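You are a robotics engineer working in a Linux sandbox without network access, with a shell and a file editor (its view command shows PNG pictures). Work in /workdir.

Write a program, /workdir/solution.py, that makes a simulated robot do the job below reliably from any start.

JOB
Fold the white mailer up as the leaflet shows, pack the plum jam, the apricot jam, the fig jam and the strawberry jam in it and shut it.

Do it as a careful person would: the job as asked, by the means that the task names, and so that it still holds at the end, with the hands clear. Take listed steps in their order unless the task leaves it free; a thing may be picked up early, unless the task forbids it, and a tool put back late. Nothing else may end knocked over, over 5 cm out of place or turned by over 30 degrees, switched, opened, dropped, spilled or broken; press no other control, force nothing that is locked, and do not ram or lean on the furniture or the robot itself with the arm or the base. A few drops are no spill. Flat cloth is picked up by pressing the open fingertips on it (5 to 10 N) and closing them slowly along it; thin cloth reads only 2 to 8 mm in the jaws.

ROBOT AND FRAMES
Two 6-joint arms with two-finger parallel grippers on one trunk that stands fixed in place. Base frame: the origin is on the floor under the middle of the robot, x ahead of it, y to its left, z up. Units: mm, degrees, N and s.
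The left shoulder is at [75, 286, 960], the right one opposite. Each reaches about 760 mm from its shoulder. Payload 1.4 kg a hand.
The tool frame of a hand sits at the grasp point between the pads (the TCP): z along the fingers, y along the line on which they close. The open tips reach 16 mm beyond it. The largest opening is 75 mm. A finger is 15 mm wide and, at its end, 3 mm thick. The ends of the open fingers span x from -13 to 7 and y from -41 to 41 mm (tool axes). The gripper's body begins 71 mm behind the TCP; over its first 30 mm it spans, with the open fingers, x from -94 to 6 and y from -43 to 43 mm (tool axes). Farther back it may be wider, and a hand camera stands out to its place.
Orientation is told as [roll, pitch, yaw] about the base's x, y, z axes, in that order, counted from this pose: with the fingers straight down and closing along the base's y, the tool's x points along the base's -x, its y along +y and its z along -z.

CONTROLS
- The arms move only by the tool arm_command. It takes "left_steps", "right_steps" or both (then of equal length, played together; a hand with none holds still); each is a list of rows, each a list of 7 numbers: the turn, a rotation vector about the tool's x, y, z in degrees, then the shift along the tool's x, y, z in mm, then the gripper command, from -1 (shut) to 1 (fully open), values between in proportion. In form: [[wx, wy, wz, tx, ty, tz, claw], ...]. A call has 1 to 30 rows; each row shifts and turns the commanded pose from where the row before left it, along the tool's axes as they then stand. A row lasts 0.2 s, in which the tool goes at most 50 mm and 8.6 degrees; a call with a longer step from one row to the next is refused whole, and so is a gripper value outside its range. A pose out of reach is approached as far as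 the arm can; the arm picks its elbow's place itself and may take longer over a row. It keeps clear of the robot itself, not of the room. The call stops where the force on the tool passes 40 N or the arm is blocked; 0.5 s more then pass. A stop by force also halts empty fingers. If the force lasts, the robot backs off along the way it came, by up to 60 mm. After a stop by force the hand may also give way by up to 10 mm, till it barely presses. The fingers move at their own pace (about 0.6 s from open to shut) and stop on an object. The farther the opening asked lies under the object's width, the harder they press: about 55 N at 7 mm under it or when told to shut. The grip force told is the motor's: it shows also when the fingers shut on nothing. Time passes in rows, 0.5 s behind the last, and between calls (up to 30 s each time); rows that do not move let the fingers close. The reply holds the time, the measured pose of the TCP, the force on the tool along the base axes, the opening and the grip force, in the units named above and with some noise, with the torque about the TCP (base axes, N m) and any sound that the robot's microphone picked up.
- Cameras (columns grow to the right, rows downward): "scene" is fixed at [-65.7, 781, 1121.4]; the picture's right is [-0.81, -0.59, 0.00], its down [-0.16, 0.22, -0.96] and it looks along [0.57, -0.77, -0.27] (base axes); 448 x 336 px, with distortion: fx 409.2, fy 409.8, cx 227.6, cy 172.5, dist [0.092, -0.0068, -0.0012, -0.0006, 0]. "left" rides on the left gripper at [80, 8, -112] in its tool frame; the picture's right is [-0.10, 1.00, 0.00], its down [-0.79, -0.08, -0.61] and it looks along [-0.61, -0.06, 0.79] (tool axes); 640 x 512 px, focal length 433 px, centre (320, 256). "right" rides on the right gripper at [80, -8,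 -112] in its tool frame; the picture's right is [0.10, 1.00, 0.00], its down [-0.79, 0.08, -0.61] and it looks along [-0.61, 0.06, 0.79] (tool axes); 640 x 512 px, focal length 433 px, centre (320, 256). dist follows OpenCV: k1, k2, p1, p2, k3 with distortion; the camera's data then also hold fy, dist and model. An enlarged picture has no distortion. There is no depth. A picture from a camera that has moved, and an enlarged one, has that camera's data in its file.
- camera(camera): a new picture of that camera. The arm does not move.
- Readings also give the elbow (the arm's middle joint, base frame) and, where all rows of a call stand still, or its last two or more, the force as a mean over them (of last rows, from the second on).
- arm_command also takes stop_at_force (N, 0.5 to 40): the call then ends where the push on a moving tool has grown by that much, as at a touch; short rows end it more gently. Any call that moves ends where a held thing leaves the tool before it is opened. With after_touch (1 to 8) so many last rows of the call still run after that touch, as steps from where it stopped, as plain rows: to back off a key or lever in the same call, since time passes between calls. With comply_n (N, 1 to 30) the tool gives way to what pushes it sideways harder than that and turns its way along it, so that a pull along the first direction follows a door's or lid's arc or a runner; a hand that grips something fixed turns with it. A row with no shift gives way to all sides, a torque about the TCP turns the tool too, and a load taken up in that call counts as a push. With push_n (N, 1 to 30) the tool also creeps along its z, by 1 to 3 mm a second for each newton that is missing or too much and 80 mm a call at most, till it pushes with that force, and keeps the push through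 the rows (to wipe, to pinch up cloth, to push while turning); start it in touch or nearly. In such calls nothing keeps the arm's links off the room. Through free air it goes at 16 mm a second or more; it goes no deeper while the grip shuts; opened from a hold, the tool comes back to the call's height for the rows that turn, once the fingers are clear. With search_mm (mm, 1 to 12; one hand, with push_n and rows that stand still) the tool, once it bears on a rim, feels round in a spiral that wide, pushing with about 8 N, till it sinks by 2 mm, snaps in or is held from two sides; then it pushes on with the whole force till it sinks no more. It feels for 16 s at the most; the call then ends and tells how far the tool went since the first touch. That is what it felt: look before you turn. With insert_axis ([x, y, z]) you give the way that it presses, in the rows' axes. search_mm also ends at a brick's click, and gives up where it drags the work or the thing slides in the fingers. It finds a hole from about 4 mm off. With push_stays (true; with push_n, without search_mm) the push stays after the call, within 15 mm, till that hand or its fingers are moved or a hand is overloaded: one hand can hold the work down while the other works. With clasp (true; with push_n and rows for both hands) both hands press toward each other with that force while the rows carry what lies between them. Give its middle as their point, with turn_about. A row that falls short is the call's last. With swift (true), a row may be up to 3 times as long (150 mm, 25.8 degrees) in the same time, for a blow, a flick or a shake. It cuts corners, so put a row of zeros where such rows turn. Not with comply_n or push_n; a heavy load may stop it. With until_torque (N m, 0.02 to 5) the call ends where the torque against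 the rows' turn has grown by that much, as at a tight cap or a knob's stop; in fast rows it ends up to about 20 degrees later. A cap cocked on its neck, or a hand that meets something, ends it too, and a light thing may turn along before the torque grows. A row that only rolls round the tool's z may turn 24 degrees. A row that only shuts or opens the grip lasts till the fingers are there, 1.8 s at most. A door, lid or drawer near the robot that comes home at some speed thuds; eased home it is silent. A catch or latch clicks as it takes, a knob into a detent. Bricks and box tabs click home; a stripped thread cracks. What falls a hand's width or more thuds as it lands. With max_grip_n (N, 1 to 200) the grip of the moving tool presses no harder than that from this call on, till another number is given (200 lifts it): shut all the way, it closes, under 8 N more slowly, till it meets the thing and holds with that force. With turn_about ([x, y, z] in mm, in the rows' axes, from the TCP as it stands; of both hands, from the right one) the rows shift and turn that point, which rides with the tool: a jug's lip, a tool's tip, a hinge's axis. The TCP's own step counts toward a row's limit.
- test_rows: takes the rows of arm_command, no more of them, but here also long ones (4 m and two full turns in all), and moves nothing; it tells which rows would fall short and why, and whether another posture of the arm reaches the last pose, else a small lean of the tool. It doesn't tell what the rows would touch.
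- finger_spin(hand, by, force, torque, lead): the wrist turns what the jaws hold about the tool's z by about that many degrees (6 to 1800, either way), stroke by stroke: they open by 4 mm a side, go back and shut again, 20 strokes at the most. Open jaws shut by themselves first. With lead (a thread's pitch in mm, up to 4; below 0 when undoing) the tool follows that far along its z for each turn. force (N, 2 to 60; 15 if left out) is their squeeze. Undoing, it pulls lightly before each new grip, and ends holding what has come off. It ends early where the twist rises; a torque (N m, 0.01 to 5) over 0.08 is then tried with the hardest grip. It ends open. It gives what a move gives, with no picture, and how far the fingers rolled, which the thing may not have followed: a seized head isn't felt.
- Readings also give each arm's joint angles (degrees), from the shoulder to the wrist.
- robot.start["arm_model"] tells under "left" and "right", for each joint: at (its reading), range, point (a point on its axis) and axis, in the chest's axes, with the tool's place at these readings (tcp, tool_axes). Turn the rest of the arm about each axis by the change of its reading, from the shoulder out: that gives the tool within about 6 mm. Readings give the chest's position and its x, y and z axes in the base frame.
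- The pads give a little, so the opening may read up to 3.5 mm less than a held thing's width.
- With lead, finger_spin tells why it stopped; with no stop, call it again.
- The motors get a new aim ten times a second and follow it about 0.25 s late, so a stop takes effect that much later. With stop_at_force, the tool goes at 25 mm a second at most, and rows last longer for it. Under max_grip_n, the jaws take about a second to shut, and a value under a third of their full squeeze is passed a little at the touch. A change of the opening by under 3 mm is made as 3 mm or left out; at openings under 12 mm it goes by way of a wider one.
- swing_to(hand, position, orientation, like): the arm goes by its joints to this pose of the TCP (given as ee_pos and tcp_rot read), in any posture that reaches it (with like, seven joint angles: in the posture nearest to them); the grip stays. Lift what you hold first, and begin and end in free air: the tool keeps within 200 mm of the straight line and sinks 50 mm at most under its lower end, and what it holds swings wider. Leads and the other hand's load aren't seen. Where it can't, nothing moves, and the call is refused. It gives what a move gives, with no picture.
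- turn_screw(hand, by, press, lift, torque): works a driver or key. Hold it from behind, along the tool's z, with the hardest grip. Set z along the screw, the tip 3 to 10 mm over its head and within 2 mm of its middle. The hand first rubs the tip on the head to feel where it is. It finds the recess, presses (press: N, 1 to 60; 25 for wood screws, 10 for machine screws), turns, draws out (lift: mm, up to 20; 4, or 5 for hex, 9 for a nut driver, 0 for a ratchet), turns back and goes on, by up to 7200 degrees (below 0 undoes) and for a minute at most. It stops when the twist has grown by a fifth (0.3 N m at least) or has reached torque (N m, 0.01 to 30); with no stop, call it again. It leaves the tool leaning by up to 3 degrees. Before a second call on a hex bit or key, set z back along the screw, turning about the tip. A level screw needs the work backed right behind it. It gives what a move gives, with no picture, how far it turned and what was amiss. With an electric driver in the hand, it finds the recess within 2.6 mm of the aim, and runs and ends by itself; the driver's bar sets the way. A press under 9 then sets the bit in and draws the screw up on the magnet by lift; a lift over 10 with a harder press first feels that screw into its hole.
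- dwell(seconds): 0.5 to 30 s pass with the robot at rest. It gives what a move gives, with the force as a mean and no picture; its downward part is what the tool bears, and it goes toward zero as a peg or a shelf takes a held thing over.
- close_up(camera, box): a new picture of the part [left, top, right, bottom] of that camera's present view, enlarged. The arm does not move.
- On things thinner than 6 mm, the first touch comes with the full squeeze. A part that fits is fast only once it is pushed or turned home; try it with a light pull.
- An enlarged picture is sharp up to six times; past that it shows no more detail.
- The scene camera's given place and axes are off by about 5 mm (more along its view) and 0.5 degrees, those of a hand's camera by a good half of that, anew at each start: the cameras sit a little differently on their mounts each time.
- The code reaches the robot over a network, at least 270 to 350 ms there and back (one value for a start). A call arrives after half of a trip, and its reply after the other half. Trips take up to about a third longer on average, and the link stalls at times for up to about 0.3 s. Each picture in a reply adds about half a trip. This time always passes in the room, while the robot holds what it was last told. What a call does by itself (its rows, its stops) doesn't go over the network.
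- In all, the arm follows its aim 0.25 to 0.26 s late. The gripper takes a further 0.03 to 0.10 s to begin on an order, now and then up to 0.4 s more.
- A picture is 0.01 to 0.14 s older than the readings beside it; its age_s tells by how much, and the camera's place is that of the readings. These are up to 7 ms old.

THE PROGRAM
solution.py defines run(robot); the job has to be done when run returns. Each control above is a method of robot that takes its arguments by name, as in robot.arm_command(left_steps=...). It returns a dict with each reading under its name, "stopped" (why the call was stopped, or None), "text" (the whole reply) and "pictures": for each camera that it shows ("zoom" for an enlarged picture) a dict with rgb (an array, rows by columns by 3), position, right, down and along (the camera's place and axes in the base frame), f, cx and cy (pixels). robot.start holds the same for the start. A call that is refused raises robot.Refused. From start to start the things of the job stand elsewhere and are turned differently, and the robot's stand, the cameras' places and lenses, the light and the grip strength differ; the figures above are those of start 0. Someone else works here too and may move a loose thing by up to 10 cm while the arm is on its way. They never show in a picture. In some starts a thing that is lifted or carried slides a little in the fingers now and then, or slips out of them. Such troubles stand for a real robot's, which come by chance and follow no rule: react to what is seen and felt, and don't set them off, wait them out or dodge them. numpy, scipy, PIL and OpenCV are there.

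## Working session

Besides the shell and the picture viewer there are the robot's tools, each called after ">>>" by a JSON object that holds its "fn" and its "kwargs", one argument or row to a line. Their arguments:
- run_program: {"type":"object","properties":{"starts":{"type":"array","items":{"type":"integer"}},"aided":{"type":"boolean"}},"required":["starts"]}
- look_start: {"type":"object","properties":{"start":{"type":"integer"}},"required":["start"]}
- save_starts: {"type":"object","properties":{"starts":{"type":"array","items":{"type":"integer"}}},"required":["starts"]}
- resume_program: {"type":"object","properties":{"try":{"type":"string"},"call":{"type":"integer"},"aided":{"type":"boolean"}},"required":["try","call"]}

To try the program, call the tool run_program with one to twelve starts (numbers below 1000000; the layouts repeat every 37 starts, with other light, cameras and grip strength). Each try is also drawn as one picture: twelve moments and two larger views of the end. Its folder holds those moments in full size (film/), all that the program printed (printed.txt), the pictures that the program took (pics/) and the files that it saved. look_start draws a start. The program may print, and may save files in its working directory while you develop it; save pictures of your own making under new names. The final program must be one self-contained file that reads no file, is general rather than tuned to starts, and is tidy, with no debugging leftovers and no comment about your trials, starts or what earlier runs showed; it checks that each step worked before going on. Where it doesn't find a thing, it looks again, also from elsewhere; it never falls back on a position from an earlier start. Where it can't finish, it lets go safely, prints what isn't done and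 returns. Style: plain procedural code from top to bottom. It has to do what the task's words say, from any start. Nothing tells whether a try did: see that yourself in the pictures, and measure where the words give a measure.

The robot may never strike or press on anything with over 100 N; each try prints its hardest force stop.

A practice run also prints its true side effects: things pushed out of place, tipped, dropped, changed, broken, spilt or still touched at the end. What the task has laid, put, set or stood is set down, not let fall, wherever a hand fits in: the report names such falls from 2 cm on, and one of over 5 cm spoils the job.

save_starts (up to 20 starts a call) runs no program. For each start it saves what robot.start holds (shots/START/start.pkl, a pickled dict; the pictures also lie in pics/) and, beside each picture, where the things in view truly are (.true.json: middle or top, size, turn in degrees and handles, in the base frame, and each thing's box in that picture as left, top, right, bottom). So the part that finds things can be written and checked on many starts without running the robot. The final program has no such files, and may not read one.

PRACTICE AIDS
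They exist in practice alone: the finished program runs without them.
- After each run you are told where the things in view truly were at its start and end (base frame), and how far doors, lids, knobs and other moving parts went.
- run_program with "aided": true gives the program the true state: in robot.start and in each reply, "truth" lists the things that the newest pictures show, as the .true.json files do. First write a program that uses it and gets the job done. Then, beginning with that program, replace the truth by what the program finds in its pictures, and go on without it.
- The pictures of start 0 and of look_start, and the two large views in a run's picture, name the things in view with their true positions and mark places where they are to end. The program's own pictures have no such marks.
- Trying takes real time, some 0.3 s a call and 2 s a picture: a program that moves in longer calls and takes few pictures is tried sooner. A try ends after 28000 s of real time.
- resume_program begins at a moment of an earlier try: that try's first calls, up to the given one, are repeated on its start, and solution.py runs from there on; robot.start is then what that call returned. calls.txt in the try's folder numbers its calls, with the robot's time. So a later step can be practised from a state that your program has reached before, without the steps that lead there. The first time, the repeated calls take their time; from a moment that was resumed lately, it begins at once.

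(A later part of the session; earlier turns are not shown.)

```bash
cd /workdir; cat src/c_est.py src/d_move.py src/e_find.py
```

```text
# ---------------------------------------------------------------- what is known, and how well
# One vector S.x with its covariance S.P holds, for each arm, how the true joints differ from their readings and
# how the camera sits; then the mailer's place on the table and the angle of each crease.

OFFSET, FLEX, SLACK, LAG, PLAY, MOUNT = (np.arange(a, b) for a, b in ((0, 6), (6, 10), (10, 12), (12, 18), (18, 24), (24, 30)))
ARM = {'left': np.arange(30), 'right': 30 + np.arange(30)}
BOX = 60 + np.arange(3)
FOLD = {name: 63 + k for k, name in enumerate(CREASES)}
PLAY_SPREAD = 0.22
ARM_SPREAD = np.r_[[1.5, 2, 2, 2, 2, 2], [0.15, 0.3, 0.6, 0.6], [0.4, 0.4], [0.25] + [0.1] * 5, [PLAY_SPREAD] * 6,
                   [2.5, 2, 3, 0.3, 0.3, 0.3]]


def begin_estimate():
    S.x = np.zeros(63 + len(CREASES))
    S.x[BOX] = 420, 200, 0
    S.P = np.diag(np.r_[ARM_SPREAD, ARM_SPREAD, [200, 200, 90], np.zeros(len(CREASES))] ** 2)


def expect(index, value, spread):
    """Replaces what was known about these numbers."""
    S.x[index] = value
    S.P[index, :] = 0
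    S.P[:, index] = 0
    S.P[index, index] = np.square(spread)


def doubt(index, spread):
    S.P[index, index] += np.square(spread)


def folds(x):
    return {name: x[k] for name, k in FOLD.items()}


def fold(name):
    return S.x[FOLD[name]]


def box_frame(x):
    return np.array([*x[BOX[:2]], TABLE]), rot(x[BOX[2]] * UP)


def world(point):
    origin, A = box_frame(S.x)
    return origin + np.asarray(point, float) @ A.T


def joint_error(x, hand, load, way):
    """True minus read joint angles, under these gravity torques and after moving this way."""
    a = x[ARM[hand]]
    return (a[OFFSET] + a[PLAY] + a[LAG] * way + np.r_[0, a[FLEX], 0] * load
            + np.r_[0, 0, 0, a[SLACK], 0] * np.tanh(load / 0.1))


def read_joints(hand):
    roll, pitch, yaw = S.reading[hand + '_tcp_rot']
    R = rot([0, 0, yaw]) @ rot([0, pitch, 0]) @ rot([roll, 0, 0]) @ tool_axes(0)
    return joints_for(hand, np.array(S.reading[hand + '_ee_pos'], float), R)[0]


def true_pose(hand):
    q = read_joints(hand)
    return chain(hand, q + joint_error(S.x, hand, gravity(hand, q), S.way[hand]))[:2]


def gap(hand):
    return S.reading[hand + '_finger_gap']


def update(residuals, prior, free, scale, noise):
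    """Moves S.x to where it best explains residuals(x), outliers aside; returns the covariance there."""
    mean, P = prior
    free = free[np.diag(P)[free] > 1e-8]
    for _ in range(2):
        r = residuals(S.x)
        J = np.zeros((len(r), len(mean)))
        for k in free:
            x = S.x.copy()
            x[k] += 0.01
            J[:, k] = (residuals(x) - r) / 0.01
        weighted = J.T / (noise ** 2 * (1 + (r / scale) ** 2))
        posterior = np.linalg.solve(np.eye(len(mean)) + P @ weighted @ J, P)
        S.x = mean + posterior @ weighted @ (J @ (S.x - mean) - r)
    return (posterior + posterior.T) / 2


# ---------------------------------------------------------------- pictures

FINGER = np.array([(x, y, z) for z, back, thick in ((16, -4, 3), (-11, -23, 7), (-37, -42, 18), (-51, -58, 25), (-62, -75, 25))
                   for x in (back, 6) for y in (0, thick)], float)


def camera_mount(x, hand):
    """The camera's place and its right, down and along axes in the tool's frame."""
    s = SIDE[hand]
    along = np.array([-0.6095, -0.0597 * s, 0.7906])
    right = np.array([-0.0975 * s, 0.9952, 0.0])
    a = x[ARM[hand]][MOUNT]
    return a[:3] + [80, 7.85 * s, -111.45], rot(a[3:]) @ np.column_stack([right, np.cross(along, right), along])


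def camera_pose(x, view):
    p, R = chain(view.hand, view.q + joint_error(x, view.hand, view.load, view.way))[:2]
    place, axes = camera_mount(x, view.hand)
    return p + R @ place, R @ axes


def project(view, camera, points):
    local = (points - camera[0]) @ camera[1]
    return view.centre + view.f * local[..., :2] / np.maximum(local[..., 2:], 1.0)


def rays(view, camera, pixels):
    flat = (pixels - view.centre) / view.f
    return np.concatenate([flat, np.ones_like(flat[..., :1])], axis=-1) @ camera[1].T


def sample(image, pixels):
    """The image's values at these pixels, zero beyond its border."""
    pixels = np.float32(pixels)
    values = cv2.remap(image, pixels.reshape(len(pixels), -1, 2), None, cv2.INTER_LINEAR)
    return values.reshape(pixels.shape[:-1] + image.shape[2:])


def make_view(hand, picture):
    """A hand camera's picture with the arm's state, its log brightness and warmth, and where the gripper is not."""
    q = read_joints(hand)
    logs = np.log(cv2.GaussianBlur(picture['rgb'].astype(np.float32), (0, 0), 0.7) + 12)
    view = SimpleNamespace(hand=hand, q=q, load=gravity(hand, q), way=S.way[hand].copy(), gap=gap(hand), rgb=picture['rgb'],
                           f=picture['f'], centre=np.array([picture['cx'], picture['cy']]) - 0.5,
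                           bright=logs.mean(axis=2), warm=logs[..., 0] - logs[..., 2])
    view.clear = np.ones(view.bright.shape, np.float32)
    view.clear[385:] = 0
    for s in (1, -1):
        finger = project(view, camera_mount(S.x, hand), (FINGER + [0, view.gap / 2, 0]) * [1, s, 1])
        for k in range(0, len(FINGER) - 4, 4):
            cv2.fillConvexPoly(view.clear, cv2.convexHull(np.int32(finger[k:k + 8])), 0)
    view.clear = cv2.erode(view.clear, np.ones((15, 15)), borderValue=0)
    return view


def look(hand):
    return make_view(hand, S.robot.camera(camera=hand)['pictures'][hand])


def fit_fingertips(views):
    """Finds how the camera sits on its gripper from where the open fingertips show in these views."""
    view = views[0]
    grey = np.percentile([v.rgb.mean(axis=2) for v in views], 70, axis=0).astype(np.float32)
    tips = np.array([[5.7, s * (view.gap / 2 + 2), 15.6] for s in (1, -1)])
    seen = []
    for u, v in np.int32(project(view, camera_mount(S.x, view.hand), tips)) - 25:
        patch = cv2.resize(grey[v:v + 60, u:u + 50], None, fx=4, fy=4)
        dark = patch < (np.percentile(patch[-30:], 10) + np.median(patch[:40])) / 2
        labels = cv2.connectedComponents(np.uint8(dark))[1]
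        rows, columns = np.nonzero(labels == np.bincount(labels[-8:][dark[-8:]], minlength=1).argmax())
        seen.append([u + columns[rows < rows.min() + 10].mean() / 4 - 0.4, v + rows.min() / 4 - 0.5])
    S.P = update(lambda x: (project(view, camera_mount(x, view.hand), tips) - seen).ravel(),
                 (S.x, S.P), ARM[view.hand][MOUNT], 25, 1.0)


def panel_poses(x):
    origin, A = box_frame(x)
    frames = panel_frames(folds(x))
    return np.array([A @ frames[name][0] for name in PANELS]), np.array([origin + A @ frames[name][1] for name in PANELS])


def on_panels(poses, panel, points):
    return np.einsum('nij,nj->ni', poses[0][panel], points) + poses[1][panel]


def first_panel(poses, eye, directions):
    """The number of the panel that each ray meets first, or -1."""
    first, nearest = np.full(directions.shape[:-1], -1), np.full(directions.shape[:-1], np.inf)
    for k, (R, t) in enumerate(zip(*poses)):
        start, along = (eye - t) @ R, directions @ R
        depth = -start[2] / np.where(np.abs(along[..., 2]) < 1e-9, 1e-9, along[..., 2])
        cell = np.int32(np.clip((start[:2] + depth[..., None] * along[..., :2] + [130.25, 230.25]) * 2, 0, [859, 919]))
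        hit = (RASTER[cell[..., 1], cell[..., 0]] == k) & (depth > 0) & (depth < nearest)
        first[hit], nearest[hit] = k, depth[hit]
    return first


def cardness(view):
    """For each pixel 1 where it looks like white card, -1 where it is coloured, 0 where it is dark or hidden."""
    top = np.percentile(view.bright[view.clear > 0], 90)
    return np.clip((0.27 - view.warm) / 0.1, -1, 1) * np.clip((view.bright - top + 1.0) / 0.3, 0, 1) * view.clear


def table_grid(middle, half, cell):
    steps = np.arange(-half, half + 1e-6, cell)
    x, y = np.meshgrid(middle[0] + steps, middle[1] + steps)
    return np.dstack([x, y, np.full_like(x, TABLE)])


def search_mailer(views, span, turn):
    """Slides and turns the mailer's shape over the table as the views show it; returns the best pose and its score."""
    cell, half = 4.0, 320.0
    cameras = [camera_pose(S.x, view) for view in views]
    origin = box_frame(S.x)[0]
    grid = table_grid(origin, half + span, cell)
    seen = sum(sample(cardness(view), project(view, camera, grid)) for view, camera in zip(views, cameras))
    shape = np.float32(first_panel(panel_poses(S.x), cameras[0][0], table_grid(origin, half, cell) - cameras[0][0]) >= 0)
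    rim = cv2.dilate(shape, np.ones((11, 11))) - shape
    core = cv2.erode(shape, np.ones((11, 11)))
    template = shape - 0.7 * core - rim
    best = (-np.inf,)
    for angle in np.arange(-turn, turn + 1e-6, 3.0):
        M = cv2.getRotationMatrix2D((half / cell, half / cell), -angle, 1)
        scores = cv2.matchTemplate(np.float32(np.clip(seen, -1, 1)), cv2.warpAffine(template, M, template.shape), cv2.TM_CCORR)
        _, score, _, (column, row) = cv2.minMaxLoc(scores)
        best = max(best, (score / np.abs(template).sum(), column * cell - span, row * cell - span, angle))
    return S.x[BOX] + best[1:], best[0]


def match_edges(view, reach):
    """Finds the mailer's outline against the table within reach pixels of where it should be."""
    camera, poses = camera_pose(S.x, view), panel_poses(S.x)
    panel = EDGES[:, 0].astype(int)
    facing = np.sign(np.sum((camera[0] - poses[1]) * poses[0][:, :, 2], axis=1))
    points = np.c_[EDGES[:, 1:3], facing[panel] * CARD / 2]
    outward = np.c_[EDGES[:, 3:5], np.zeros(len(EDGES))]

    def pixels(local):
        return project(view, camera, on_panels(poses, panel, local))

    at = pixels(points)
    normal = (pixels(points + np.cross(outward, UP)) - at)[:, ::-1] * [1, -1]
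    normal /= np.linalg.norm(normal, axis=1, keepdims=True) + 1e-9
    normal *= np.sign(np.sum(normal * (pixels(points + outward) - at), axis=1, keepdims=True))
    middle = pixels(points * [1, 1, 0])
    inside, outside = (first_panel(poses, camera[0], rays(view, camera, middle + d * normal)) for d in (-4, 4))
    use = (inside == panel) & (outside < 0) & (sample(view.clear, at) > 0.99)
    if use.sum() < 10:
        return None
    panel, points, at, normal = panel[use], points[use], at[use], normal[use]
    steps = np.arange(-reach - 3, reach + 6.01, 0.5)
    line = at[:, None] + steps[:, None] * normal[:, None]
    bright, warm = sample(view.bright, line), sample(view.warm, line)
    white = np.percentile(warm[:, :4], 35)
    card = np.clip(1 - (warm - white - 0.08) / 0.3, 0, 1)
    drop = (card[:, :-4] - card[:, 4:])[:, :-6] * (bright[:, :-10] > np.median(bright[:, :4]) - 0.7)
    k, rows = np.clip(drop.argmax(axis=1), 1, drop.shape[1] - 2), np.arange(len(drop))
    before, peak, after = drop[rows, k - 1], drop[rows, k], drop[rows, k + 1]
    offset = steps[k + 2] + 0.25 * np.clip((before - after) / np.minimum(before - 2 * peak + after, -1e-6), -2, 2)
    found = (peak > 0.2) & (warm[rows, k + 10] > white + 0.2) & (bright[rows, k + 10] > bright[rows, k] - 1.6)
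    return SimpleNamespace(panel=panel[found], points=points[found], normal=normal[found], tried=panel,
                           target=(at + offset[:, None] * normal)[found])


def edge_residuals(x, view, edges):
    at = project(view, camera_pose(x, view), on_panels(panel_poses(x), edges.panel, edges.points))
    return np.sum((at - edges.target) * edges.normal, axis=1)


def fit_view(view, reaches=(14, 7, 4), guess=None):
    """Refines the estimate by one view, starting from a guess at the mailer's pose if one is given.

    Returns the share of the outline in view that fits; a view that fits badly changes nothing.
    """
    prior = (S.x, S.P)
    free = np.r_[ARM[view.hand], BOX, list(FOLD.values())]
    if guess is not None:
        corners = np.array([[u, v, 0.0] for u in (-80, 120) for v in (-120, 120)])

        def corner_pixels(x):
            origin, A = box_frame(x)
            return project(view, camera_pose(x, view), origin + corners @ A.T).ravel()

        S.x = S.x.copy()
        S.x[BOX] = guess
        target = corner_pixels(S.x)
        update(lambda x: corner_pixels(x) - target, prior, free, 1e3, 2.0)
    for reach in reaches:
        edges = match_edges(view, reach)
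        if edges is None or len(edges.panel) < 15:
            S.x = prior[0]
            return 0.0
        P = update(lambda x: edge_residuals(x, view, edges), prior, free, max(reach / 3, 1.2), max(reach / 2, 2.5))
    share = np.sum(np.abs(edge_residuals(S.x, view, edges)) < 2) / len(edges.tried)
    S.x, S.P = (S.x, P) if share > 0.25 else prior
    return share


# ---------------------------------------------------------------- moving

def aim(pose, grip=None, force=(0, 0, 0), off=0.0, shut=False):
    """A way point: the true pose, the opening, and the force to give there at a fingertip off the middle.

    With shut the jaws are told to close all the way, and the opening is the one that they should stop at.
    """
    return SimpleNamespace(p=np.asarray(pose[0], float), R=pose[1], grip=grip, force=np.asarray(force, float), off=off, shut=shut)


def take_reading(reply):
    S.reading = reply
    for hand in SIDE:
        q = read_joints(hand)
        kept = np.ones(len(S.x))
        kept[ARM[hand][PLAY]] = np.exp(-np.abs(q - S.joints[hand]) / 30)
        S.x = S.x * kept
        S.P = S.P * np.outer(kept, kept) + np.diag((1 - kept ** 2) * PLAY_SPREAD ** 2)
        S.way[hand] = np.clip(S.way[hand] + (q - S.joints[hand]) / 0.4, -1, 1)
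        S.joints[hand] = q


def forget_aim(hand):
    S.command[hand] = chain(hand, read_joints(hand))[:2]
    S.aim[hand] = aim(true_pose(hand), S.aim[hand].grip if hand in S.aim else gap(hand))


def rows_through(hand, points):
    """Rows for arm_command, with the arm's errors and its give under each point's force allowed for."""
    rows, way, last = [], S.way[hand], joints_for(hand, S.aim[hand].p, S.aim[hand].R)[0]
    for point in points:
        q = joints_for(hand, point.p, point.R)[0]
        way, last = np.clip(way + (q - last) / 0.4, -1, 1), q
        give = np.degrees(torques(*chain(hand, q)[2:], point.p + point.R @ [0, point.off, TIP], point.force) / JOINT_STIFFNESS)
        p, R = chain(hand, q - joint_error(S.x, hand, gravity(hand, q), way) + give)[:2]
        p0, R0 = S.command[hand]
        turn, shift = rot_vector(R0.T @ R), p - p0
        count = int(max(np.linalg.norm(turn) / 8.5, np.linalg.norm(shift) / 49)) + 1
        for k in range(count):
            step = (R0 @ rot(turn * k / count)).T @ shift / count
            rows.append([*map(float, turn / count), *map(float, step), -1.0 if point.shut else float(min(point.grip / 37.5 - 1, 1))])
        S.command[hand], S.aim[hand] = (p, R), point
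    return rows


def between(hand, points, step):
    """The way points with straight steps of at most this length filled in."""
    last, out = S.aim[hand], []
    for point in points:
        grip = last.grip if point.grip is None else point.grip
        turn = rot_vector(last.R.T @ point.R)
        count = int(max(np.linalg.norm(point.p - last.p) / step, np.linalg.norm(turn) / min(7, step / 2),
                        np.linalg.norm(point.force - last.force) / 3)) + 1
        for share in np.arange(1, count + 1) / count:
            out.append(aim((last.p + (point.p - last.p) * share, last.R @ rot(turn * share)), last.grip + (grip - last.grip) * share,
                           last.force + (point.force - last.force) * share, last.off + (point.off - last.off) * share, point.shut))
        last = out[-1]
    return out


def move(step=30.0, rest=1, options=None, **ways):
    """Takes one hand or both through their way points; tells whether the move ran to its end."""
    filled = {hand: between(hand, points, step) for hand, points in ways.items()}
    for hand, points in filled.items():
        if min(margin(hand, point.p, point.R) for point in points) < -1:
            raise Unfinished(f'the {hand} arm cannot reach where it has to go')
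    rows = {hand: rows_through(hand, points) for hand, points in filled.items()}
    count = max(map(len, rows.values())) + rest
    for own in rows.values():
        own += [[0.0] * 6 + own[-1][6:]] * (count - len(own))
    for first in range(0, count, 30):
        reply = S.robot.arm_command(**{hand + '_steps': own[first:first + 30] for hand, own in rows.items()}, **(options or {}))
        take_reading(reply)
        if reply['stopped'] or 'out of reach' in reply['text']:
            for hand in ways:
                forget_aim(hand)
            return False
    return True


def swing(hand, pose, grip=None, floor=TABLE + 150):
    """Way points that turn the joints evenly to a pose, with the TCP kept over a height between the ends."""
    start, end = joints_for(hand, S.aim[hand].p, S.aim[hand].R)[0], joints_for(hand, *pose)[0]
    count = int(np.abs(end - start).max() / 5) + 1
    points = [aim(chain(hand, start + (end - start) * k / count)[:2], grip) for k in range(1, count + 1)]
    return points


def view_pose(target, distance, R):
    """The pose with these axes from which the camera sees the target just beyond the fingertips."""
    return target - R @ (np.array([80, 0, -111]) + distance * np.array([-0.44, 0, 0.9])), R


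def begin(robot):
    S.robot, S.reading = robot, robot.start
    begin_estimate()
    S.joints = {hand: read_joints(hand) for hand in SIDE}
    S.way = {hand: np.zeros(6) for hand in SIDE}
    S.command, S.aim = {}, {}
    for hand in SIDE:
        forget_aim(hand)


def at(point, axes, grip=0.0, finger=0, force=(0, 0, 0), shut=False):
    """A way point told in the mailer's frame: where the fingertips are, or the inner edge of one of them."""
    A = box_frame(S.x)[1]
    R = A @ axes
    off = finger * (grip / 2 + 0.7)
    return aim((world(point) - R @ [0, off, TIP], R), grip, A @ np.asarray(force, float), off, shut)


def shifted(point, shift, grip=None):
    return aim((point.p + shift, point.R), point.grip if grip is None else grip)


def on(panel, angles, point, axes, grip=0.0, finger=0, force=(0, 0, 0), shut=False):
    """A way point that rides with a panel when the creases stand at these angles; told as for the flat blank."""
    R, t = panel_frames({**folds(S.x), **angles})[panel]
    return at(t + R @ np.asarray(point, float), R @ axes, grip, finger, force, shut)


def go(hand, point):
    """Goes through free air to a way point, turning the joints evenly."""
    move(**{hand: swing(hand, (point.p, point.R), point.grip)})


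# ---------------------------------------------------------------- finding the blank, and the arms' errors with it

def park(hand):
    s = SIDE[hand]
    move(**{hand: swing(hand, (np.array([290, 480 * s, 970]), tool_axes(20 * s)), 75)})


def outward(hand, point):
    """The azimuth from the arm's foot to a point."""
    return np.degrees(np.arctan2(point[1] - 300 * SIDE[hand], point[0] - 60))


def calibrate(hand):
    """Looks at the flat blank in several postures."""
    middle = world([20, 0, 0])
    middle[0] = np.clip(middle[0], 380, 450)
    views = []
    if hand == 'left':
        plans = [(0, 0, 0, 300), (80, 0, 15, 240), (60, 90, 25, 240), (0, -90, 25, 240), (-80, 0, 10, 260),
                 (-70, -90, 20, 220), (0, 90, 25, 220), (0, 180, 10, 240), (0, 0, 25, 240)]
    else:
        middle[1] = min(middle[1] - 50, 200)
        plans = [(0, 0, 20, 300), (-90, 0, 30, 240), (-90, 0, 42, 220), (-50, 20, 35, 240), (50, -20, 35, 240), (90, 0, 38, 240)]
    azimuth = outward(hand, middle)
    for yaw, toward, lean, distance in plans:
        for nearer in range(0, 200, 20):
            pose = view_pose(middle - nearer * heading(azimuth), distance, tool_axes(azimuth + yaw, azimuth + toward, lean))
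            if margin(hand, *pose) > 4:
                move(rest=2, **{hand: swing(hand, pose, 75)})
                views.append(look(hand))
                if len(views) == 1:
                    fit_view(views[0], (20, 10, 6, 4), search_mailer(views, 60, 9)[0])
                else:
                    fit_view(views[-1], (24, 14, 7, 4))
                break
    fit_fingertips(views)
```

```bash
cd /workdir; cat dev/h.py dev/s.py dev/e7.py dev/e8.py dev/e9.py dev/dry.py dev/off.py
```

```text
# ---- dev harness
import pickle, time
np.set_printoptions(precision=1,suppress=True,linewidth=220)
LOG=open('log.txt','w')
D=SimpleNamespace(n=0,T={},views=0,ref=None,verbose=True)
def say(*a): print(*a,file=LOG,flush=True)
SHORT={'front wall':'front','back wall':'back','lid':'lid','tuck flap':'tuck'}
for _n,_s in (('left',1),('right',-1)):
    for _a,_b in (('outer wall','outer'),('wall top','top'),('inner wall','inner'),('front ear','front ear'),('back ear','back ear'),('lid wing','wing')): SHORT[f'{_n} {_a}']=(_b,_s)
def nm(k): return k if isinstance(k,str) else ''.join(w[0] for w in k[0].split())+'.LR'[k[1]]
def tfolds(): return {SHORT[n[13:]]:t['now'] for n,t in D.T.items() if 'now' in t and n[13:] in SHORT}
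def tbox():
    m=D.T.get('white mailer')
    return None if m is None else np.array([*m['centre'][:2],m['yaw']+90])
def tstate():
    m=D.T.get('white mailer')
    if m is None: return ''
    return ' '.join(f'{nm(k)}={v:.0f}'+('' if 'white mailer '+[a for a,b in SHORT.items() if b==k][0] in D.fresh else '?') for k,v in tfolds().items() if abs(v)>1.5)+f" B{tbox()}"+(f" tilt{m['tilt']} z{m['centre'][2]}" if m['tilt'] else '')
def local(p):
    o,A=box_frame(S.x); return (p-o)@A
class Spy:
    def __init__(s,r): s.r=r; s.start=r.start; s.eat(r.start)
    def eat(s,r):
        if 'truth' in r: D.fresh={t['name'] for t in r['truth']}
        for t in r.get('truth',[]): D.T[t['name']]=t
    def __getattr__(s,k):
        def f(**a):
            r=getattr(s.r,k)(**a); D.n+=1; s.eat(r)
            for l in r['text'].split('\n'):
                if k=='arm_command' and l.strip() and not l.startswith(('left_','right_','chest','clock')) and 'joints allow' not in l and 'stops so far' not in l: say('   !!',D.n,l[:200])
            return r
        return f
def st(tag='',*hands):
    o=[]
    for h in hands:
        p,R=true_pose(h); a=S.aim[h]; A=box_frame(S.x)[1]
        o+=[h[0],local(p+TIP*R[:,2]),'e',(p+TIP*R[:,2]-a.p-TIP*a.R[:,2])@A,'F',np.array(S.reading[h+'_contact_force'])@A,'g',gap(h),round(S.reading[h+'_finger_force'])]
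    say(D.n,tag,*o,tstate())
def snap(size=110,at=(0,0,50)):
    p=S.robot.start['pictures']['scene'] if 'scene' in S.robot.start.get('pictures',{}) else D.scene
    D.scene={k:v for k,v in p.items() if k!='rgb'}
    d=world(at)-p['position']; u=p['cx']+p['f']*(d@p['right'])/(d@p['along']); v=p['cy']+p['f']*(d@p['down'])/(d@p['along'])
    h=size*p['f']/(d@p['along'])
    S.robot.close_up(camera='scene',box=[int(max(0,u-h*4/3)),int(max(0,v-h)),int(min(448,u+h*4/3)),int(min(336,v+h))])
def checkpoint(name):
    pickle.dump(({k:v for k,v in vars(S).items() if k!='robot'},vars(D)),open(f'cp_{name}.pkl','wb')); say('== checkpoint',name,'call',D.n)
def resume(robot,tr,name):
    a,b=pickle.load(open(f'/workdir/runs/{tr}/cp_{name}.pkl','rb'))
    vars(S).update(a); vars(D).update(b); S.robot=Spy(robot)
    for a in S.aim.values(): a.off=getattr(a,'off',0.); a.shut=getattr(a,'shut',False)
def sync():
    """box pose and folds from the truth, relative to the moment of the first call"""
    if D.ref is None: D.ref=S.x[BOX]-tbox()
    expect(BOX,tbox()+D.ref,[1,1,.5])
    for k,v in tfolds().items(): expect(FOLD[k],v,1)
_look=look
def look(hand):
    v=_look(hand); D.views+=1
    pickle.dump((dict(vars(v),bright=None,warm=None,clear=None),S.x,S.P,tbox(),tfolds(),D.T),open(f'v{D.n:03d}.pkl','wb'))
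    return v
_fit_view=fit_view
def fit_view(view,*a,**k):
    p0=true_pose(view.hand)[0]; b0=S.x[BOX].copy(); l0=local(p0)
    r=_fit_view(view,*a,**k)
    if D.verbose: say(D.n,'fit',view.hand[0],round(r,2),'hand in box moved',local(true_pose(view.hand)[0])-l0,'box',S.x[BOX],'true',tbox())
    return r
from scipy.spatial import cKDTree
def _boxpts(lo,hi,d=9):
    g=np.stack(np.meshgrid(*[np.linspace(a,b,int((b-a)/d)+2) for a,b in zip(lo,hi)],indexing='ij'),-1).reshape(-1,3)
    return g[np.any((g==lo)|(g==hi),1)]
def _tube(a,b,r,d=12):
    a,b=np.array(a,float),np.array(b,float); L=np.linalg.norm(b-a); e=(b-a)/L; n=np.cross(e,[.3,.5,.8]); n/=np.linalg.norm(n); m=np.cross(e,n)
    return np.array([a+e*t+r*(n*np.cos(f)+m*np.sin(f)) for t in np.linspace(0,L,int(L/d)+2) for f in np.arange(0,6.28,d/r)])
_zs=np.arange(16,-67,-4.)
_back=np.interp(_zs,[-66,-51,-37,-11,16],[-85,-58,-42,-23,-4]); _th=np.interp(_zs,[-66,-51,-37,-11,16],[24,23.5,17,6.3,2.5])
FPTS=np.array([(x,y,z) for z,b,t in zip(_zs,_back,_th) for x in np.linspace(b,6,int((6-b)/7)+2) for y in (0,t)])
BPTS=np.vstack([_boxpts([-94,-43,-95],[6,43,-66]),_boxpts([-70,-60,-92],[-15,60,-72]),_tube([-44,0,-95],[-44,0,-200],30)])
def hand_points(h,p,R,g):
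    s=SIDE[h]; q=joints_for(h,p,R)[0]; P=chain(h,q)[2]
    f=np.vstack([(FPTS+[0,g/2,0])*[1,k,1] for k in (1,-1)])
    cam=np.vstack([_boxpts([64,8*s-14,-128],[96,8*s+14,-96]),_tube([-15,0,-140],[70,8*s,-120],7)])
    return dict(finger=p+f@R.T,body=p+BPTS@R.T,cam=p+cam@R.T,arm=np.vstack([_tube(P[4],P[3],36,20),_tube(P[3],P[2],32,20)]))
def card_gap(pts,skip=()):
    best=(99,None); poses=panel_poses(S.x)
    for k,(name,R,t) in enumerate(zip(PANELS,*poses)):
        if name in skip: continue
        l=(pts-t)@R; c=np.int32(np.clip((l[:,:2]+[130.25,230.25])*2,0,[859,919]))
        m=RASTER[c[:,1],c[:,0]]==k
        if m.any(): best=min(best,(np.abs(l[m,2]).min()-1.4,nm(name)),key=lambda a:a[0])
    return best
def clearances(aims):
    H={h:hand_points(h,a.p,a.R,a.grip) for h,a in aims.items()}; out={}
    A={h:np.vstack(list(v.values())) for h,v in H.items()}
    out['hands']=cKDTree(A['left']).query(A['right'],distance_upper_bound=99)[0].min()
    for h,v in H.items():
        for part in ('body','cam','arm'):
            d,n=card_gap(v[part]); out[f'{h[0]} {part}-{n}']=d
            out[f'{h[0]} {part}-table']=v[part][:,2].min()-TABLE
        P=np.vstack([v['finger'],v['body'],v['cam']])
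        out[f'{h[0]} stand']=np.maximum(P[:,0]-130,P[:,2]-900).min()
    return out
_move=move
def move(step=30.0,rest=1,options=None,**ways):
    F={h:between(h,w,step) for h,w in ways.items()}; n=max(map(len,F.values())); worst={}
    for i in range(n):
        for k,v in clearances({h:F[h][min(i,len(F[h])-1)] if h in F else S.aim[h] for h in SIDE}).items(): worst[k]=min(worst.get(k,99),v)
    bad={k:round(float(v)) for k,v in worst.items() if v<(12 if k=='hands' else 5)}
    if bad: say('   near',D.n+1,bad)
    for h,w in F.items():
        a=min(w,key=lambda a:margin(h,a.p,a.R))
        if margin(h,a.p,a.R)<3: say('   margin',h,a.p,joints_for(h,a.p,a.R))
    if worst['hands']<4: raise RuntimeError('hands')
    return _move(step,rest,options,**ways)
def best_holder(h,spots,path,z=2,grip=0,n=5,cap=30):
    """holder postures (mailer frame) ranked by clearance from the worker's path"""
    o='left' if h=='right' else 'right'
    W=cKDTree(np.vstack([np.vstack(list(hand_points(o,a.p,a.R,a.grip).values())) for a in path]))
    out=[]
    for sp in spots:
      az=outward(h,world([*sp,0]))-S.x[BOX[2]]
      for dy in range(-120,121,15):
        for dt in range(-60,61,15):
          for lean in (0,10,20,30,40,50):
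            yaw,tw=round((az+dy)/5)*5,round((az+dt)/5)*5
            a=at([*sp[:2],sp[2] if len(sp)>2 else z],tool_axes(yaw,tw,lean),grip); m=margin(h,a.p,a.R)
            if m<12 or (lean==0 and dt): continue
            v=hand_points(h,a.p,a.R,grip); rest=np.vstack([v['body'],v['cam']])
            d=W.query(np.vstack(list(v.values()))[::2],distance_upper_bound=99)[0].min()
            c=min(rest[:,2].min()-TABLE-15,card_gap(rest)[0],np.maximum(rest[:,0]-130,rest[:,2]-900).min())
            out.append((min(d,c,cap)-lean/10-abs(dt)/30,sp,yaw,tw,lean,round(d),round(c),round(m)))
    for r in sorted(out,reverse=True)[:n]: say('holder',r[1:])

def dry(**k):
    for n in FOLD:
        if nm(n) in k: S.x[FOLD[n]]=k[nm(n)]
def pinch_lift(hand,crease,out,R,yaw,peak=40,s0=6,press=18,squeeze=9,slant=0):
    w=heading(out); outer=1 if heading(yaw+90)@w>0 else -1
    base=rot(slant*heading(-90))@tool_axes(yaw)
    ax=lambda a: rot(a*heading(out-90))@base
    mid=np.array([*crease,1.4])+w*(R-s0)/2
    go(hand,at(mid+[0,0,70],ax(-2),75))
    move(12,**{hand:[at(mid+[0,0,15],ax(-2),75),at(mid-[0,0,2],ax(-2),75),at(mid,ax(-2),75,0,[0,0,-press*.7])]}); st('down',hand)
    move(12,2,**{hand:[at(mid,ax(-2),R+4,0,[0,0,-press*.7])]}); st('close',hand)
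    move(12,4,dict(max_grip_n=squeeze),**{hand:[at(mid,ax(-2),R+4,0,[0,0,-press],True)]}); st('shut',hand)
    s=gap(hand)+1-R; P=mid-w*gap(hand)/2+[0,0,1.4]
    move(10,**{hand:[at(P,ax(a),np.sqrt(R*R+s*s+2*R*s*np.cos(np.radians(a))),-outer,[0,0,-press],True) for a in np.linspace(0,peak,int(peak/5))]}); st(f'tilt',hand)
    move(10,2,dict(max_grip_n=200),**{hand:[at(P+[0,0,3],ax(peak),gap(hand)+12,-outer),at(P+[0,0,10]+w*3,ax(peak),75,-outer),at(P+[0,0,70],ax(15),75,-outer)]}); st('off',hand)
    sync()
def hold(hand,spot,azimuth,lean,press=20,side=(0,0),yaw=None,grip=0):
    ax=tool_axes(azimuth if yaw is None else yaw,azimuth,lean); P=np.array([*spot,CARD])
    go(hand,at(P+[0,80*SIDE[hand],120],ax,grip))
    move(15,**{hand:[at(P+[0,0,85],ax,grip),at(P+[0,0,12],ax,grip),at(P-[0,0,3],ax,grip),at(P,ax,grip,0,[*side,-press])]}); st('hold',hand)
    D.hold=(hand,P,ax,grip,press)
def bear(side):
    hand,P,ax,grip,press=D.hold
    return at(P,ax,grip,0,[*side,-press])
def unhold():
    hand,P,ax,grip,press=D.hold
    move(15,**{hand:[at(P+[0,0,4],ax,grip),at(P+[0,0,90],ax,grip),at(P+[0,170*SIDE[hand],130],ax,grip)]})
def back_wall():
    W=('wing',1); ax=rot([0,0,14])@tool_axes(0,-90,90)
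    G=lambda b,e,r=28,g=2,shut=True,w=45,F=(0,0): on(W,{'back':b,'lid':e-b,W:w},[182,76.7+r,0],ax,g,shut=shut,force=[F[0],0,F[1]])
    go('left',shifted(G(0,0,70,30,False,38),[0,0,40]))
    hold('right',(-50,-5),75,38,24,grip=70)
    move(10,left=[G(0,0,66,30,False,38),G(0,0,28,30,False,38)])
    move(10,3,left=[G(0,0,w=38)]); st('grip','left')
    for P in ([(10,10,0,1),(20,20,0,1),(30,28,-1,1),(45,40,-3,1),(60,48,-5,0)],[(75,50,-7,-2),(90,50,-8,-4),(105,50,-8,-7),(120,50,-7,-9)],[(135,50,-5,-12),(150,50,-3,-14),(165,50,-1,-18)]):
        move(12,left=[G(b,e,F=F) for b,e,*F in P],right=[bear((-P[-1][2],0))]); st(P[-1],'left')
    S.robot.dwell(seconds=10); st('held','left')
    move(12,left=[G(b,e) for b,e in [(150,45),(135,40),(120,35),(100,30),(80,25)]],right=[bear((0,0))])
    move(12,2,left=[G(80,25,28,40,False),G(80,25,80,40,False)]); dry(back=80,lid=-55,wL=30); sync(); st('off','left')
    unhold()
def front_wall():
    pinch_lift('left',(-57.5,35),180,62.5,-90,38)
    def arc(a,f=0,r=50,t=25,o=3.4):
        c,s=np.cos(np.radians(a)),np.sin(np.radians(a))
        return at([-57.5-r*c-o*s,42,1.4+r*s-o*c],rot([-22,0,0])@tool_axes(-90,0,t),0,0,(f*s,0,f*c))
    go('left',shifted(arc(8,r=80),[0,0,50]))
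    hold('right',(26,-55),90,38,22,(-3,0),grip=26)
    move(10,left=[arc(5,r=78),arc(6,r=56)]); st('under','left')
    for A in ((12,20,30,45),(60,75,90,105,120),(135,150,160)):
        move(8,left=[arc(a,4+max(0,a-120)/6,r=max(50,58-a/4)) for a in A]); st(A[-1],'left')
    move(10,left=[arc(a) for a in (150,135,120,105,90,75)]+[shifted(arc(70),[0,0,60])]); unhold(); dry(front=86,feL=-30,feR=-30,beL=-35,beR=-35); sync(); st('off')
def ears(s):
    hand,other=('left','right')[::s]
    ax=tool_axes(-90*s,-90*s,42)
    def arc(name,a,f=0,r=38,o=8,h=36):
        R,t=panel_frames({**folds(S.x),(name,s):a})[name,s]; k=1 if name=='back ear' else -1
        return at(t+R@[k*(57.5+h),s*(84.8+r),-o],ax,0,0,f*R[:,2])
    for name in ('front ear','back ear'):
        a0=fold((name,s))-15
        go(hand,shifted(arc(name,a0,r=75),[0,0,90]))
        if name=='front ear': hold(other,(0,-25*s),90*s,40,20,grip=50)
        move(15,**{hand:[arc(name,a0,r=75),arc(name,a0,r=45)]}); st('behind',hand)
        for A in (np.arange(a0+15,80,15),(90,105,120,135,150)):
            move(10,**{hand:[arc(name,a,max(0,a/50)) for a in A]}); st(A[-1],hand)
        move(12,**{hand:[arc(name,a) for a in (135,120,105,90,75)]+[shifted(arc(name,65),[0,0,80])]}); dry(**{nm((name,s)):80}); sync(); st('off')
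    unhold()
def run(robot):
    begin(Spy(robot))
    v=make_view('left',robot.start['pictures']['left'])
    fit_view(v,(20,10,6,4),search_mailer([v],240,180)[0])
    park('right'); calibrate('left'); park('left'); calibrate('right')
    for h in SIDE: say(h,np.round(S.x[ARM[h]],2).tolist())
    snap(200); checkpoint('cal')
def run(robot):
    resume(robot,'029_start35','w'); sync()
    pinch_lift('left',(0,151.3),90,64.7,0,58,s0=4,press=16)
    pinch_lift('left',(0,-151.3),-90,64.7,0,55,s0=4,press=16,slant=27)
    back_wall(); snap(200); checkpoint('back')
    front_wall(); snap(200); checkpoint('front')
    ears(1); snap(150); ears(-1); snap(150); checkpoint('ears')
def trial(hand,crease,out,R,yaw,slant,press,share,bias,squeeze,name):
    w=heading(out); outer=1 if heading(yaw+90)@w>0 else -1
    base=rot(slant*heading(-90))@tool_axes(yaw)
    ax=lambda a: rot(a*heading(out-90))@base
    mid=np.array([*crease,1.4])+w*(R/2-2.5)
    def pt(z,g,f=0,sh=0,shut=False):
        a=at(mid+[0,0,z],ax(bias),g,0,[0,0,-f],shut); a.off=-outer*sh*g/2; return a
    if np.linalg.norm(S.aim[hand].p-pt(20,75).p)>40: go(hand,pt(70,75))
    move(12,**{hand:[pt(15,75),pt(-2,75),pt(0,75,press,share),pt(0,75,press,share),pt(0,R+3,press,share)]}); g0=gap(hand)
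    move(12,4,dict(max_grip_n=squeeze),**{hand:[pt(0,R+3,press,(share+1)/2,True)]}); g1=gap(hand); F=S.reading[hand+'_contact_force'][2]
    P=mid-w*g1/2+[0,0,1.4]
    move(10,**{hand:[at(P,ax(bias+a),g1,-outer,[0,0,-press],True) for a in (0,.7,1.5,2.5,4,6,9,13)]})
    T=tfolds(); ang=T.get(name,0)+(T.get(('top',name[1]),0) if name[0]=='inner' else 0)
    say(nm(name),press,share,bias,squeeze,'gaps',g0,g1,gap(hand),'Fz',F,'grip',S.reading[hand+'_finger_force'],'angle',round(ang),'OK' if ang>7 else '')
    move(10,1,dict(max_grip_n=200),**{hand:[at(P+[0,0,3],ax(10),75,-outer),pt(20,75)]}); sync()
def run(robot):
    resume(robot,'014_start35','cal'); sync()
    move(right=swing('right',(np.array([290,-300,1000]),tool_axes(0)),75))
    for press,share,bias,sq in [(14,0,-2,9),(22,0,-2,9),(22,.5,-2,9),(22,.5,-2,12),(22,.5,-4,12),(22,.5,0,12),(22,.2,-2,12),(28,.5,-2,14)]:
        trial('left',(0,151.3),90,64.7,0,0,press,share,bias,sq,('inner',1))
    for press,share,bias,sq in [(14,0,-2,9),(22,.5,-2,9),(22,.5,-2,12),(22,.5,-4,12),(22,.5,0,12)]:
        trial('left',(-57.5,35),180,62.5,-90,0,press,share,bias,sq,'front')
    for press,share,bias,sq in [(14,0,-2,9),(22,.5,-2,9),(22,.5,-2,12),(22,.5,-4,12),(22,.2,-4,12),(22,.2,-6,12)]:
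        trial('left',(0,-151.3),-90,64.7,0,27,press,share,bias,sq,('inner',-1))
"""dry run of a script against a fake robot that goes where it is told"""
import sys,os,numpy as np
src=open('/workdir/solution.py').read(); os.chdir('/tmp'); exec(src)
LOG=sys.stdout
class Fake:
    start={}
    def reply(s):
        r=dict(S.reading,stopped=None,text='')
        r.pop('truth',None)
        for h in SIDE:
            a=S.aim[h]; q=joints_for(h,a.p,a.R)[0]; p,R=chain(h,q-joint_error(S.x,h,gravity(h,q),S.way[h]))[:2]
            from scipy.spatial.transform import Rotation as Ro
            r[h+'_ee_pos']=p; r[h+'_tcp_rot']=Ro.from_matrix(R@tool_axes(0)).as_euler('xyz',degrees=True); r[h+'_finger_gap']=a.grip
        return r
    def arm_command(s,**k): return s.reply()
    dwell=arm_command
def look(h): return None
def fit_view(*a,**k): return 1
def snap(*a,**k): pass
def st(*a): pass
def checkpoint(n): print('==',n)
def sync(): pass
import json
DRY=json.loads(os.environ.get('DRY','{}'))
run(Fake())
print('dry ok')
import os,sys,glob,numpy as np
os.chdir('/tmp')
for f in sorted(glob.glob('/workdir/src/[a-y]_*.py'))+['/workdir/dev/h.py']: exec(open(f).read())
LOG=sys.stdout
begin_estimate()
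def put(x,y,a,**k): S.x[BOX]=x,y,a
def low(h,a):
    v=hand_points(h,a.p,a.R,a.grip); return min(v[k][:,2].min() for k in ('body','cam','arm'))-TABLE
```

View /workdir/start0/pics/000_scene.png

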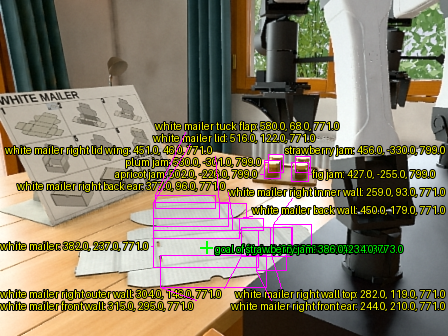

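```bash
cd /workdir; ls -t runs | head -40; ls pics; ls runs/030_start35; cat runs/031_start35/log.txt | cut -c1-200; cat shots/35/pics/*scene*.true.json | python3 -c "
import json,sys
d=json.load(sys.stdin)
for t in (d if isinstance(d,list) else d.get('things',d)): print(t)
" | cut -c1-260
```

```text
031_start35
030_start35
029_start35
028_start35
027_start35
026_start35
025_start35
024_start35
023_start35
022_start35
021_start35
020_start35
019_start35
018_start35
017_start35
016_start35
015_start35
014_start35
013_start23
013_start35
012_start35
011_start1
010_start1
009_start1
008_start1
007_start1
006_start1
005_start1
003_start1
002_start1
lay.png
m.png
scenes.png
z.png
calls.txt
cp_back.pkl
cp_ears.pkl
cp_front.pkl
film
film.png
log.txt
pics
printed.txt
solution.py
iL 14 0 -2 9 gaps 70.0 70.0 63.6 Fz 13.8 grip 6.3 angle 14 OK
iL 22 0 -2 9 gaps 70.3 69.4 68.9 Fz 20.7 grip 4.9 angle 15 OK
iL 22 0.5 -2 9 gaps 71.1 71.1 70.3 Fz 21.0 grip 7.4 angle 16 OK
iL 22 0.5 -2 12 gaps 71.1 70.8 70.3 Fz 23.5 grip 11.4 angle 15 OK
iL 22 0.5 -4 12 gaps 67.8 61.9 61.3 Fz 22.1 grip 8.0 angle 13 OK
iL 22 0.5 0 12 gaps 69.2 57.7 19.6 Fz 25.6 grip 0.5 angle 0 
iL 22 0.2 -2 12 gaps 67.2 60.5 25.5 Fz 24.4 grip 0.1 angle 0 
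iL 28 0.5 -2 14 gaps 67.8 60.2 36.1 Fz 28.4 grip 0.1 angle 0 
front 14 0 -2 9 gaps 66.9 66.9 62.2 Fz 15.4 grip 7.4 angle 12 OK
front 22 0.5 -2 9 gaps 67.2 67.2 66.9 Fz 22.2 grip 5.7 angle 14 OK
front 22 0.5 -2 12 gaps 67.2 67.2 66.4 Fz 22.8 grip 12.6 angle 15 OK
front 22 0.5 -4 12 gaps 68.0 68.0 67.5 Fz 18.5 grip 11.2 angle 10 OK
front 22 0.5 0 12 gaps 68.0 68.0 42.8 Fz 21.9 grip 0.1 angle 0 
iR 14 0 -2 9 gaps 67.5 47.6 6.7 Fz 24.4 grip 0.1 angle 0 
iR 22 0.5 -2 9 gaps 66.9 57.7 31.1 Fz 28.4 grip 0.0 angle 0 
iR 22 0.5 -2 12 gaps 66.6 52.1 16.5 Fz 27.2 grip 0.1 angle 0 
iR 22 0.5 -4 12 gaps 66.6 59.9 59.4 Fz 26.8 grip 7.6 angle 13 OK
iR 22 0.2 -4 12 gaps 66.9 40.6 0.0 Fz 27.0 grip 38.3 angle 0 
iR 22 0.2 -6 12 gaps 66.9 49.6 31.9 Fz 28.0 grip 0.1 angle 0 
{'name': 'white mailer', 'centre': [388.0, 149.0, 771.0], 'size': [176.0, 115.0, 3.0], 'yaw': -86.0, 'tilt': 0, 'foot_top_z': [770.0, 773.0], 'box': [189, 219, 284, 269]}
{'name': 'plum jam', 'centre': [497.0, -108.0, 799.0], 'size': [45.0, 44.0, 46.0], 'yaw': -120.0, 'tilt': 0, 'foot_top_z': [776.0, 822.0], 'box': [236, 171, 254, 192]}
{'name': 'white mailer inside', 'top': [392.0, 149.0, 773.0], 'size': [132.0, 88.0], 'yaw': -86.0}
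{'name': 'apricot jam', 'centre': [443.0, -167.0, 799.0], 'size': [45.0, 44.0, 46.0], 'yaw': -144.0, 'tilt': 0, 'foot_top_z': [776.0, 822.0], 'box': [264, 168, 283, 190]}
{'name': 'fig jam', 'centre': [502.0, -221.0, 799.0], 'size': [45.0, 44.0, 46.0], 'yaw': -120.0, 'tilt': 0, 'foot_top_z': [776.0, 822.0], 'box': [252, 161, 268, 182]}
{'name': 'strawberry jam', 'centre': [556.0, -162.0, 799.0], 'size': [45.0, 44.0, 46.0], 'yaw': -144.0, 'tilt': 0, 'foot_top_z': [776.0, 822.0], 'box': [224, 163, 241, 184]}
{'name': 'white mailer front wall', 'centre': [300.0, 142.0, 771.0], 'moves': 'turns', 'axis': [-0.07, 1.0, 0.0], 'pivot': [331.0, 144.0, 771.0], 'now': 0.0, 'shut_open': [90.0, 0.0], 'box': [255, 228, 316, 276]}
{'name': 'white mailer right front ear', 'centre': [309.0, 32.0, 771.0], 'handles': [[314.0, 12.0, 771.0]], 'moves': 'turns', 'axis': [-1.0, -0.07, 0.0], 'pivot': [305.0, 57.0, 771.0], 'now': -0.0, 'shut_open': [90.0, 0.0], 'box': [285, 219, 316, 233]}
{'name': 'white mailer right inner wall', 'centre': [402.0, -40.0, 771.0], 'handles': [[404.0, -63.0, 771.0]], 'moves': 'turns', 'axis': [-1.0, -0.07, 0.0], 'pivot': [400.0, -9.0, 771.0], 'now': 0.0, 'shut_open': [90.0, 0.0], 'box': [242, 200, 296, 216]}
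{'name': 'white mailer right wall top', 'centre': [400.0, -6.0, 771.0], 'moves': 'turns', 'axis': [-1.0, -0.07, 0.0], 'pivot': [399.0, -2.0, 771.0], 'now': 0.0, 'shut_open': [90.0, 0.0], 'box': [241, 209, 291, 216]}
{'name': 'white mailer right outer wall', 'centre': [397.0, 29.0, 771.0], 'moves': 'turns', 'axis': [-1.0, -0.07, 0.0], 'pivot': [395.0, 61.0, 771.0], 'now': -0.0, 'shut_open': [90.0, 0.0], 'box': [229, 209, 292, 227]}
{'name': 'jam tray', 'centre': [499.0, -164.0, 776.0], 'size': [180.0, 180.0, 12.0], 'yaw': -132.0, 'tilt': 0, 'foot_top_z': [770.0, 782.0], 'box': [210, 176, 300, 201]}
{'name': 'white mailer left front ear', 'centre': [293.0, 252.0, 771.0], 'handles': [[295.0, 273.0, 771.0]], 'moves': 'turns', 'axis': [1.0, 0.07, 0.0], 'pivot': [293.0, 227.0, 771.0], 'now': -0.0, 'shut_open': [90.0, 0.0], 'box': [245, 268, 292, 292]}
{'name': 'white mailer left outer wall', 'centre': [379.0, 268.0, 771.0], 'moves': 'turns', 'axis': [1.0, 0.07, 0.0], 'pivot': [382.0, 237.0, 771.0], 'now': -0.0, 'shut_open': [90.0, 0.0], 'box': [168, 255, 254, 290]}
{'name': 'white mailer back wall', 'centre': [477.0, 155.0, 771.0], 'moves': 'turns', 'axis': [0.07, -1.0, 0.0], 'pivot': [446.0, 153.0, 771.0], 'now': -0.0, 'shut_open': [90.0, 0.0], 'box': [158, 215, 228, 256]}
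{'name': 'white mailer right back ear', 'centre': [484.0, 45.0, 771.0], 'handles': [[481.0, 25.0, 771.0]], 'moves': 'turns', 'axis': [-1.0, -0.07, 0.0], 'pivot': [484.0, 71.0, 771.0], 'now': 0.0, 'shut_open': [90.0, 0.0], 'box': [203, 208, 236, 219]}
```

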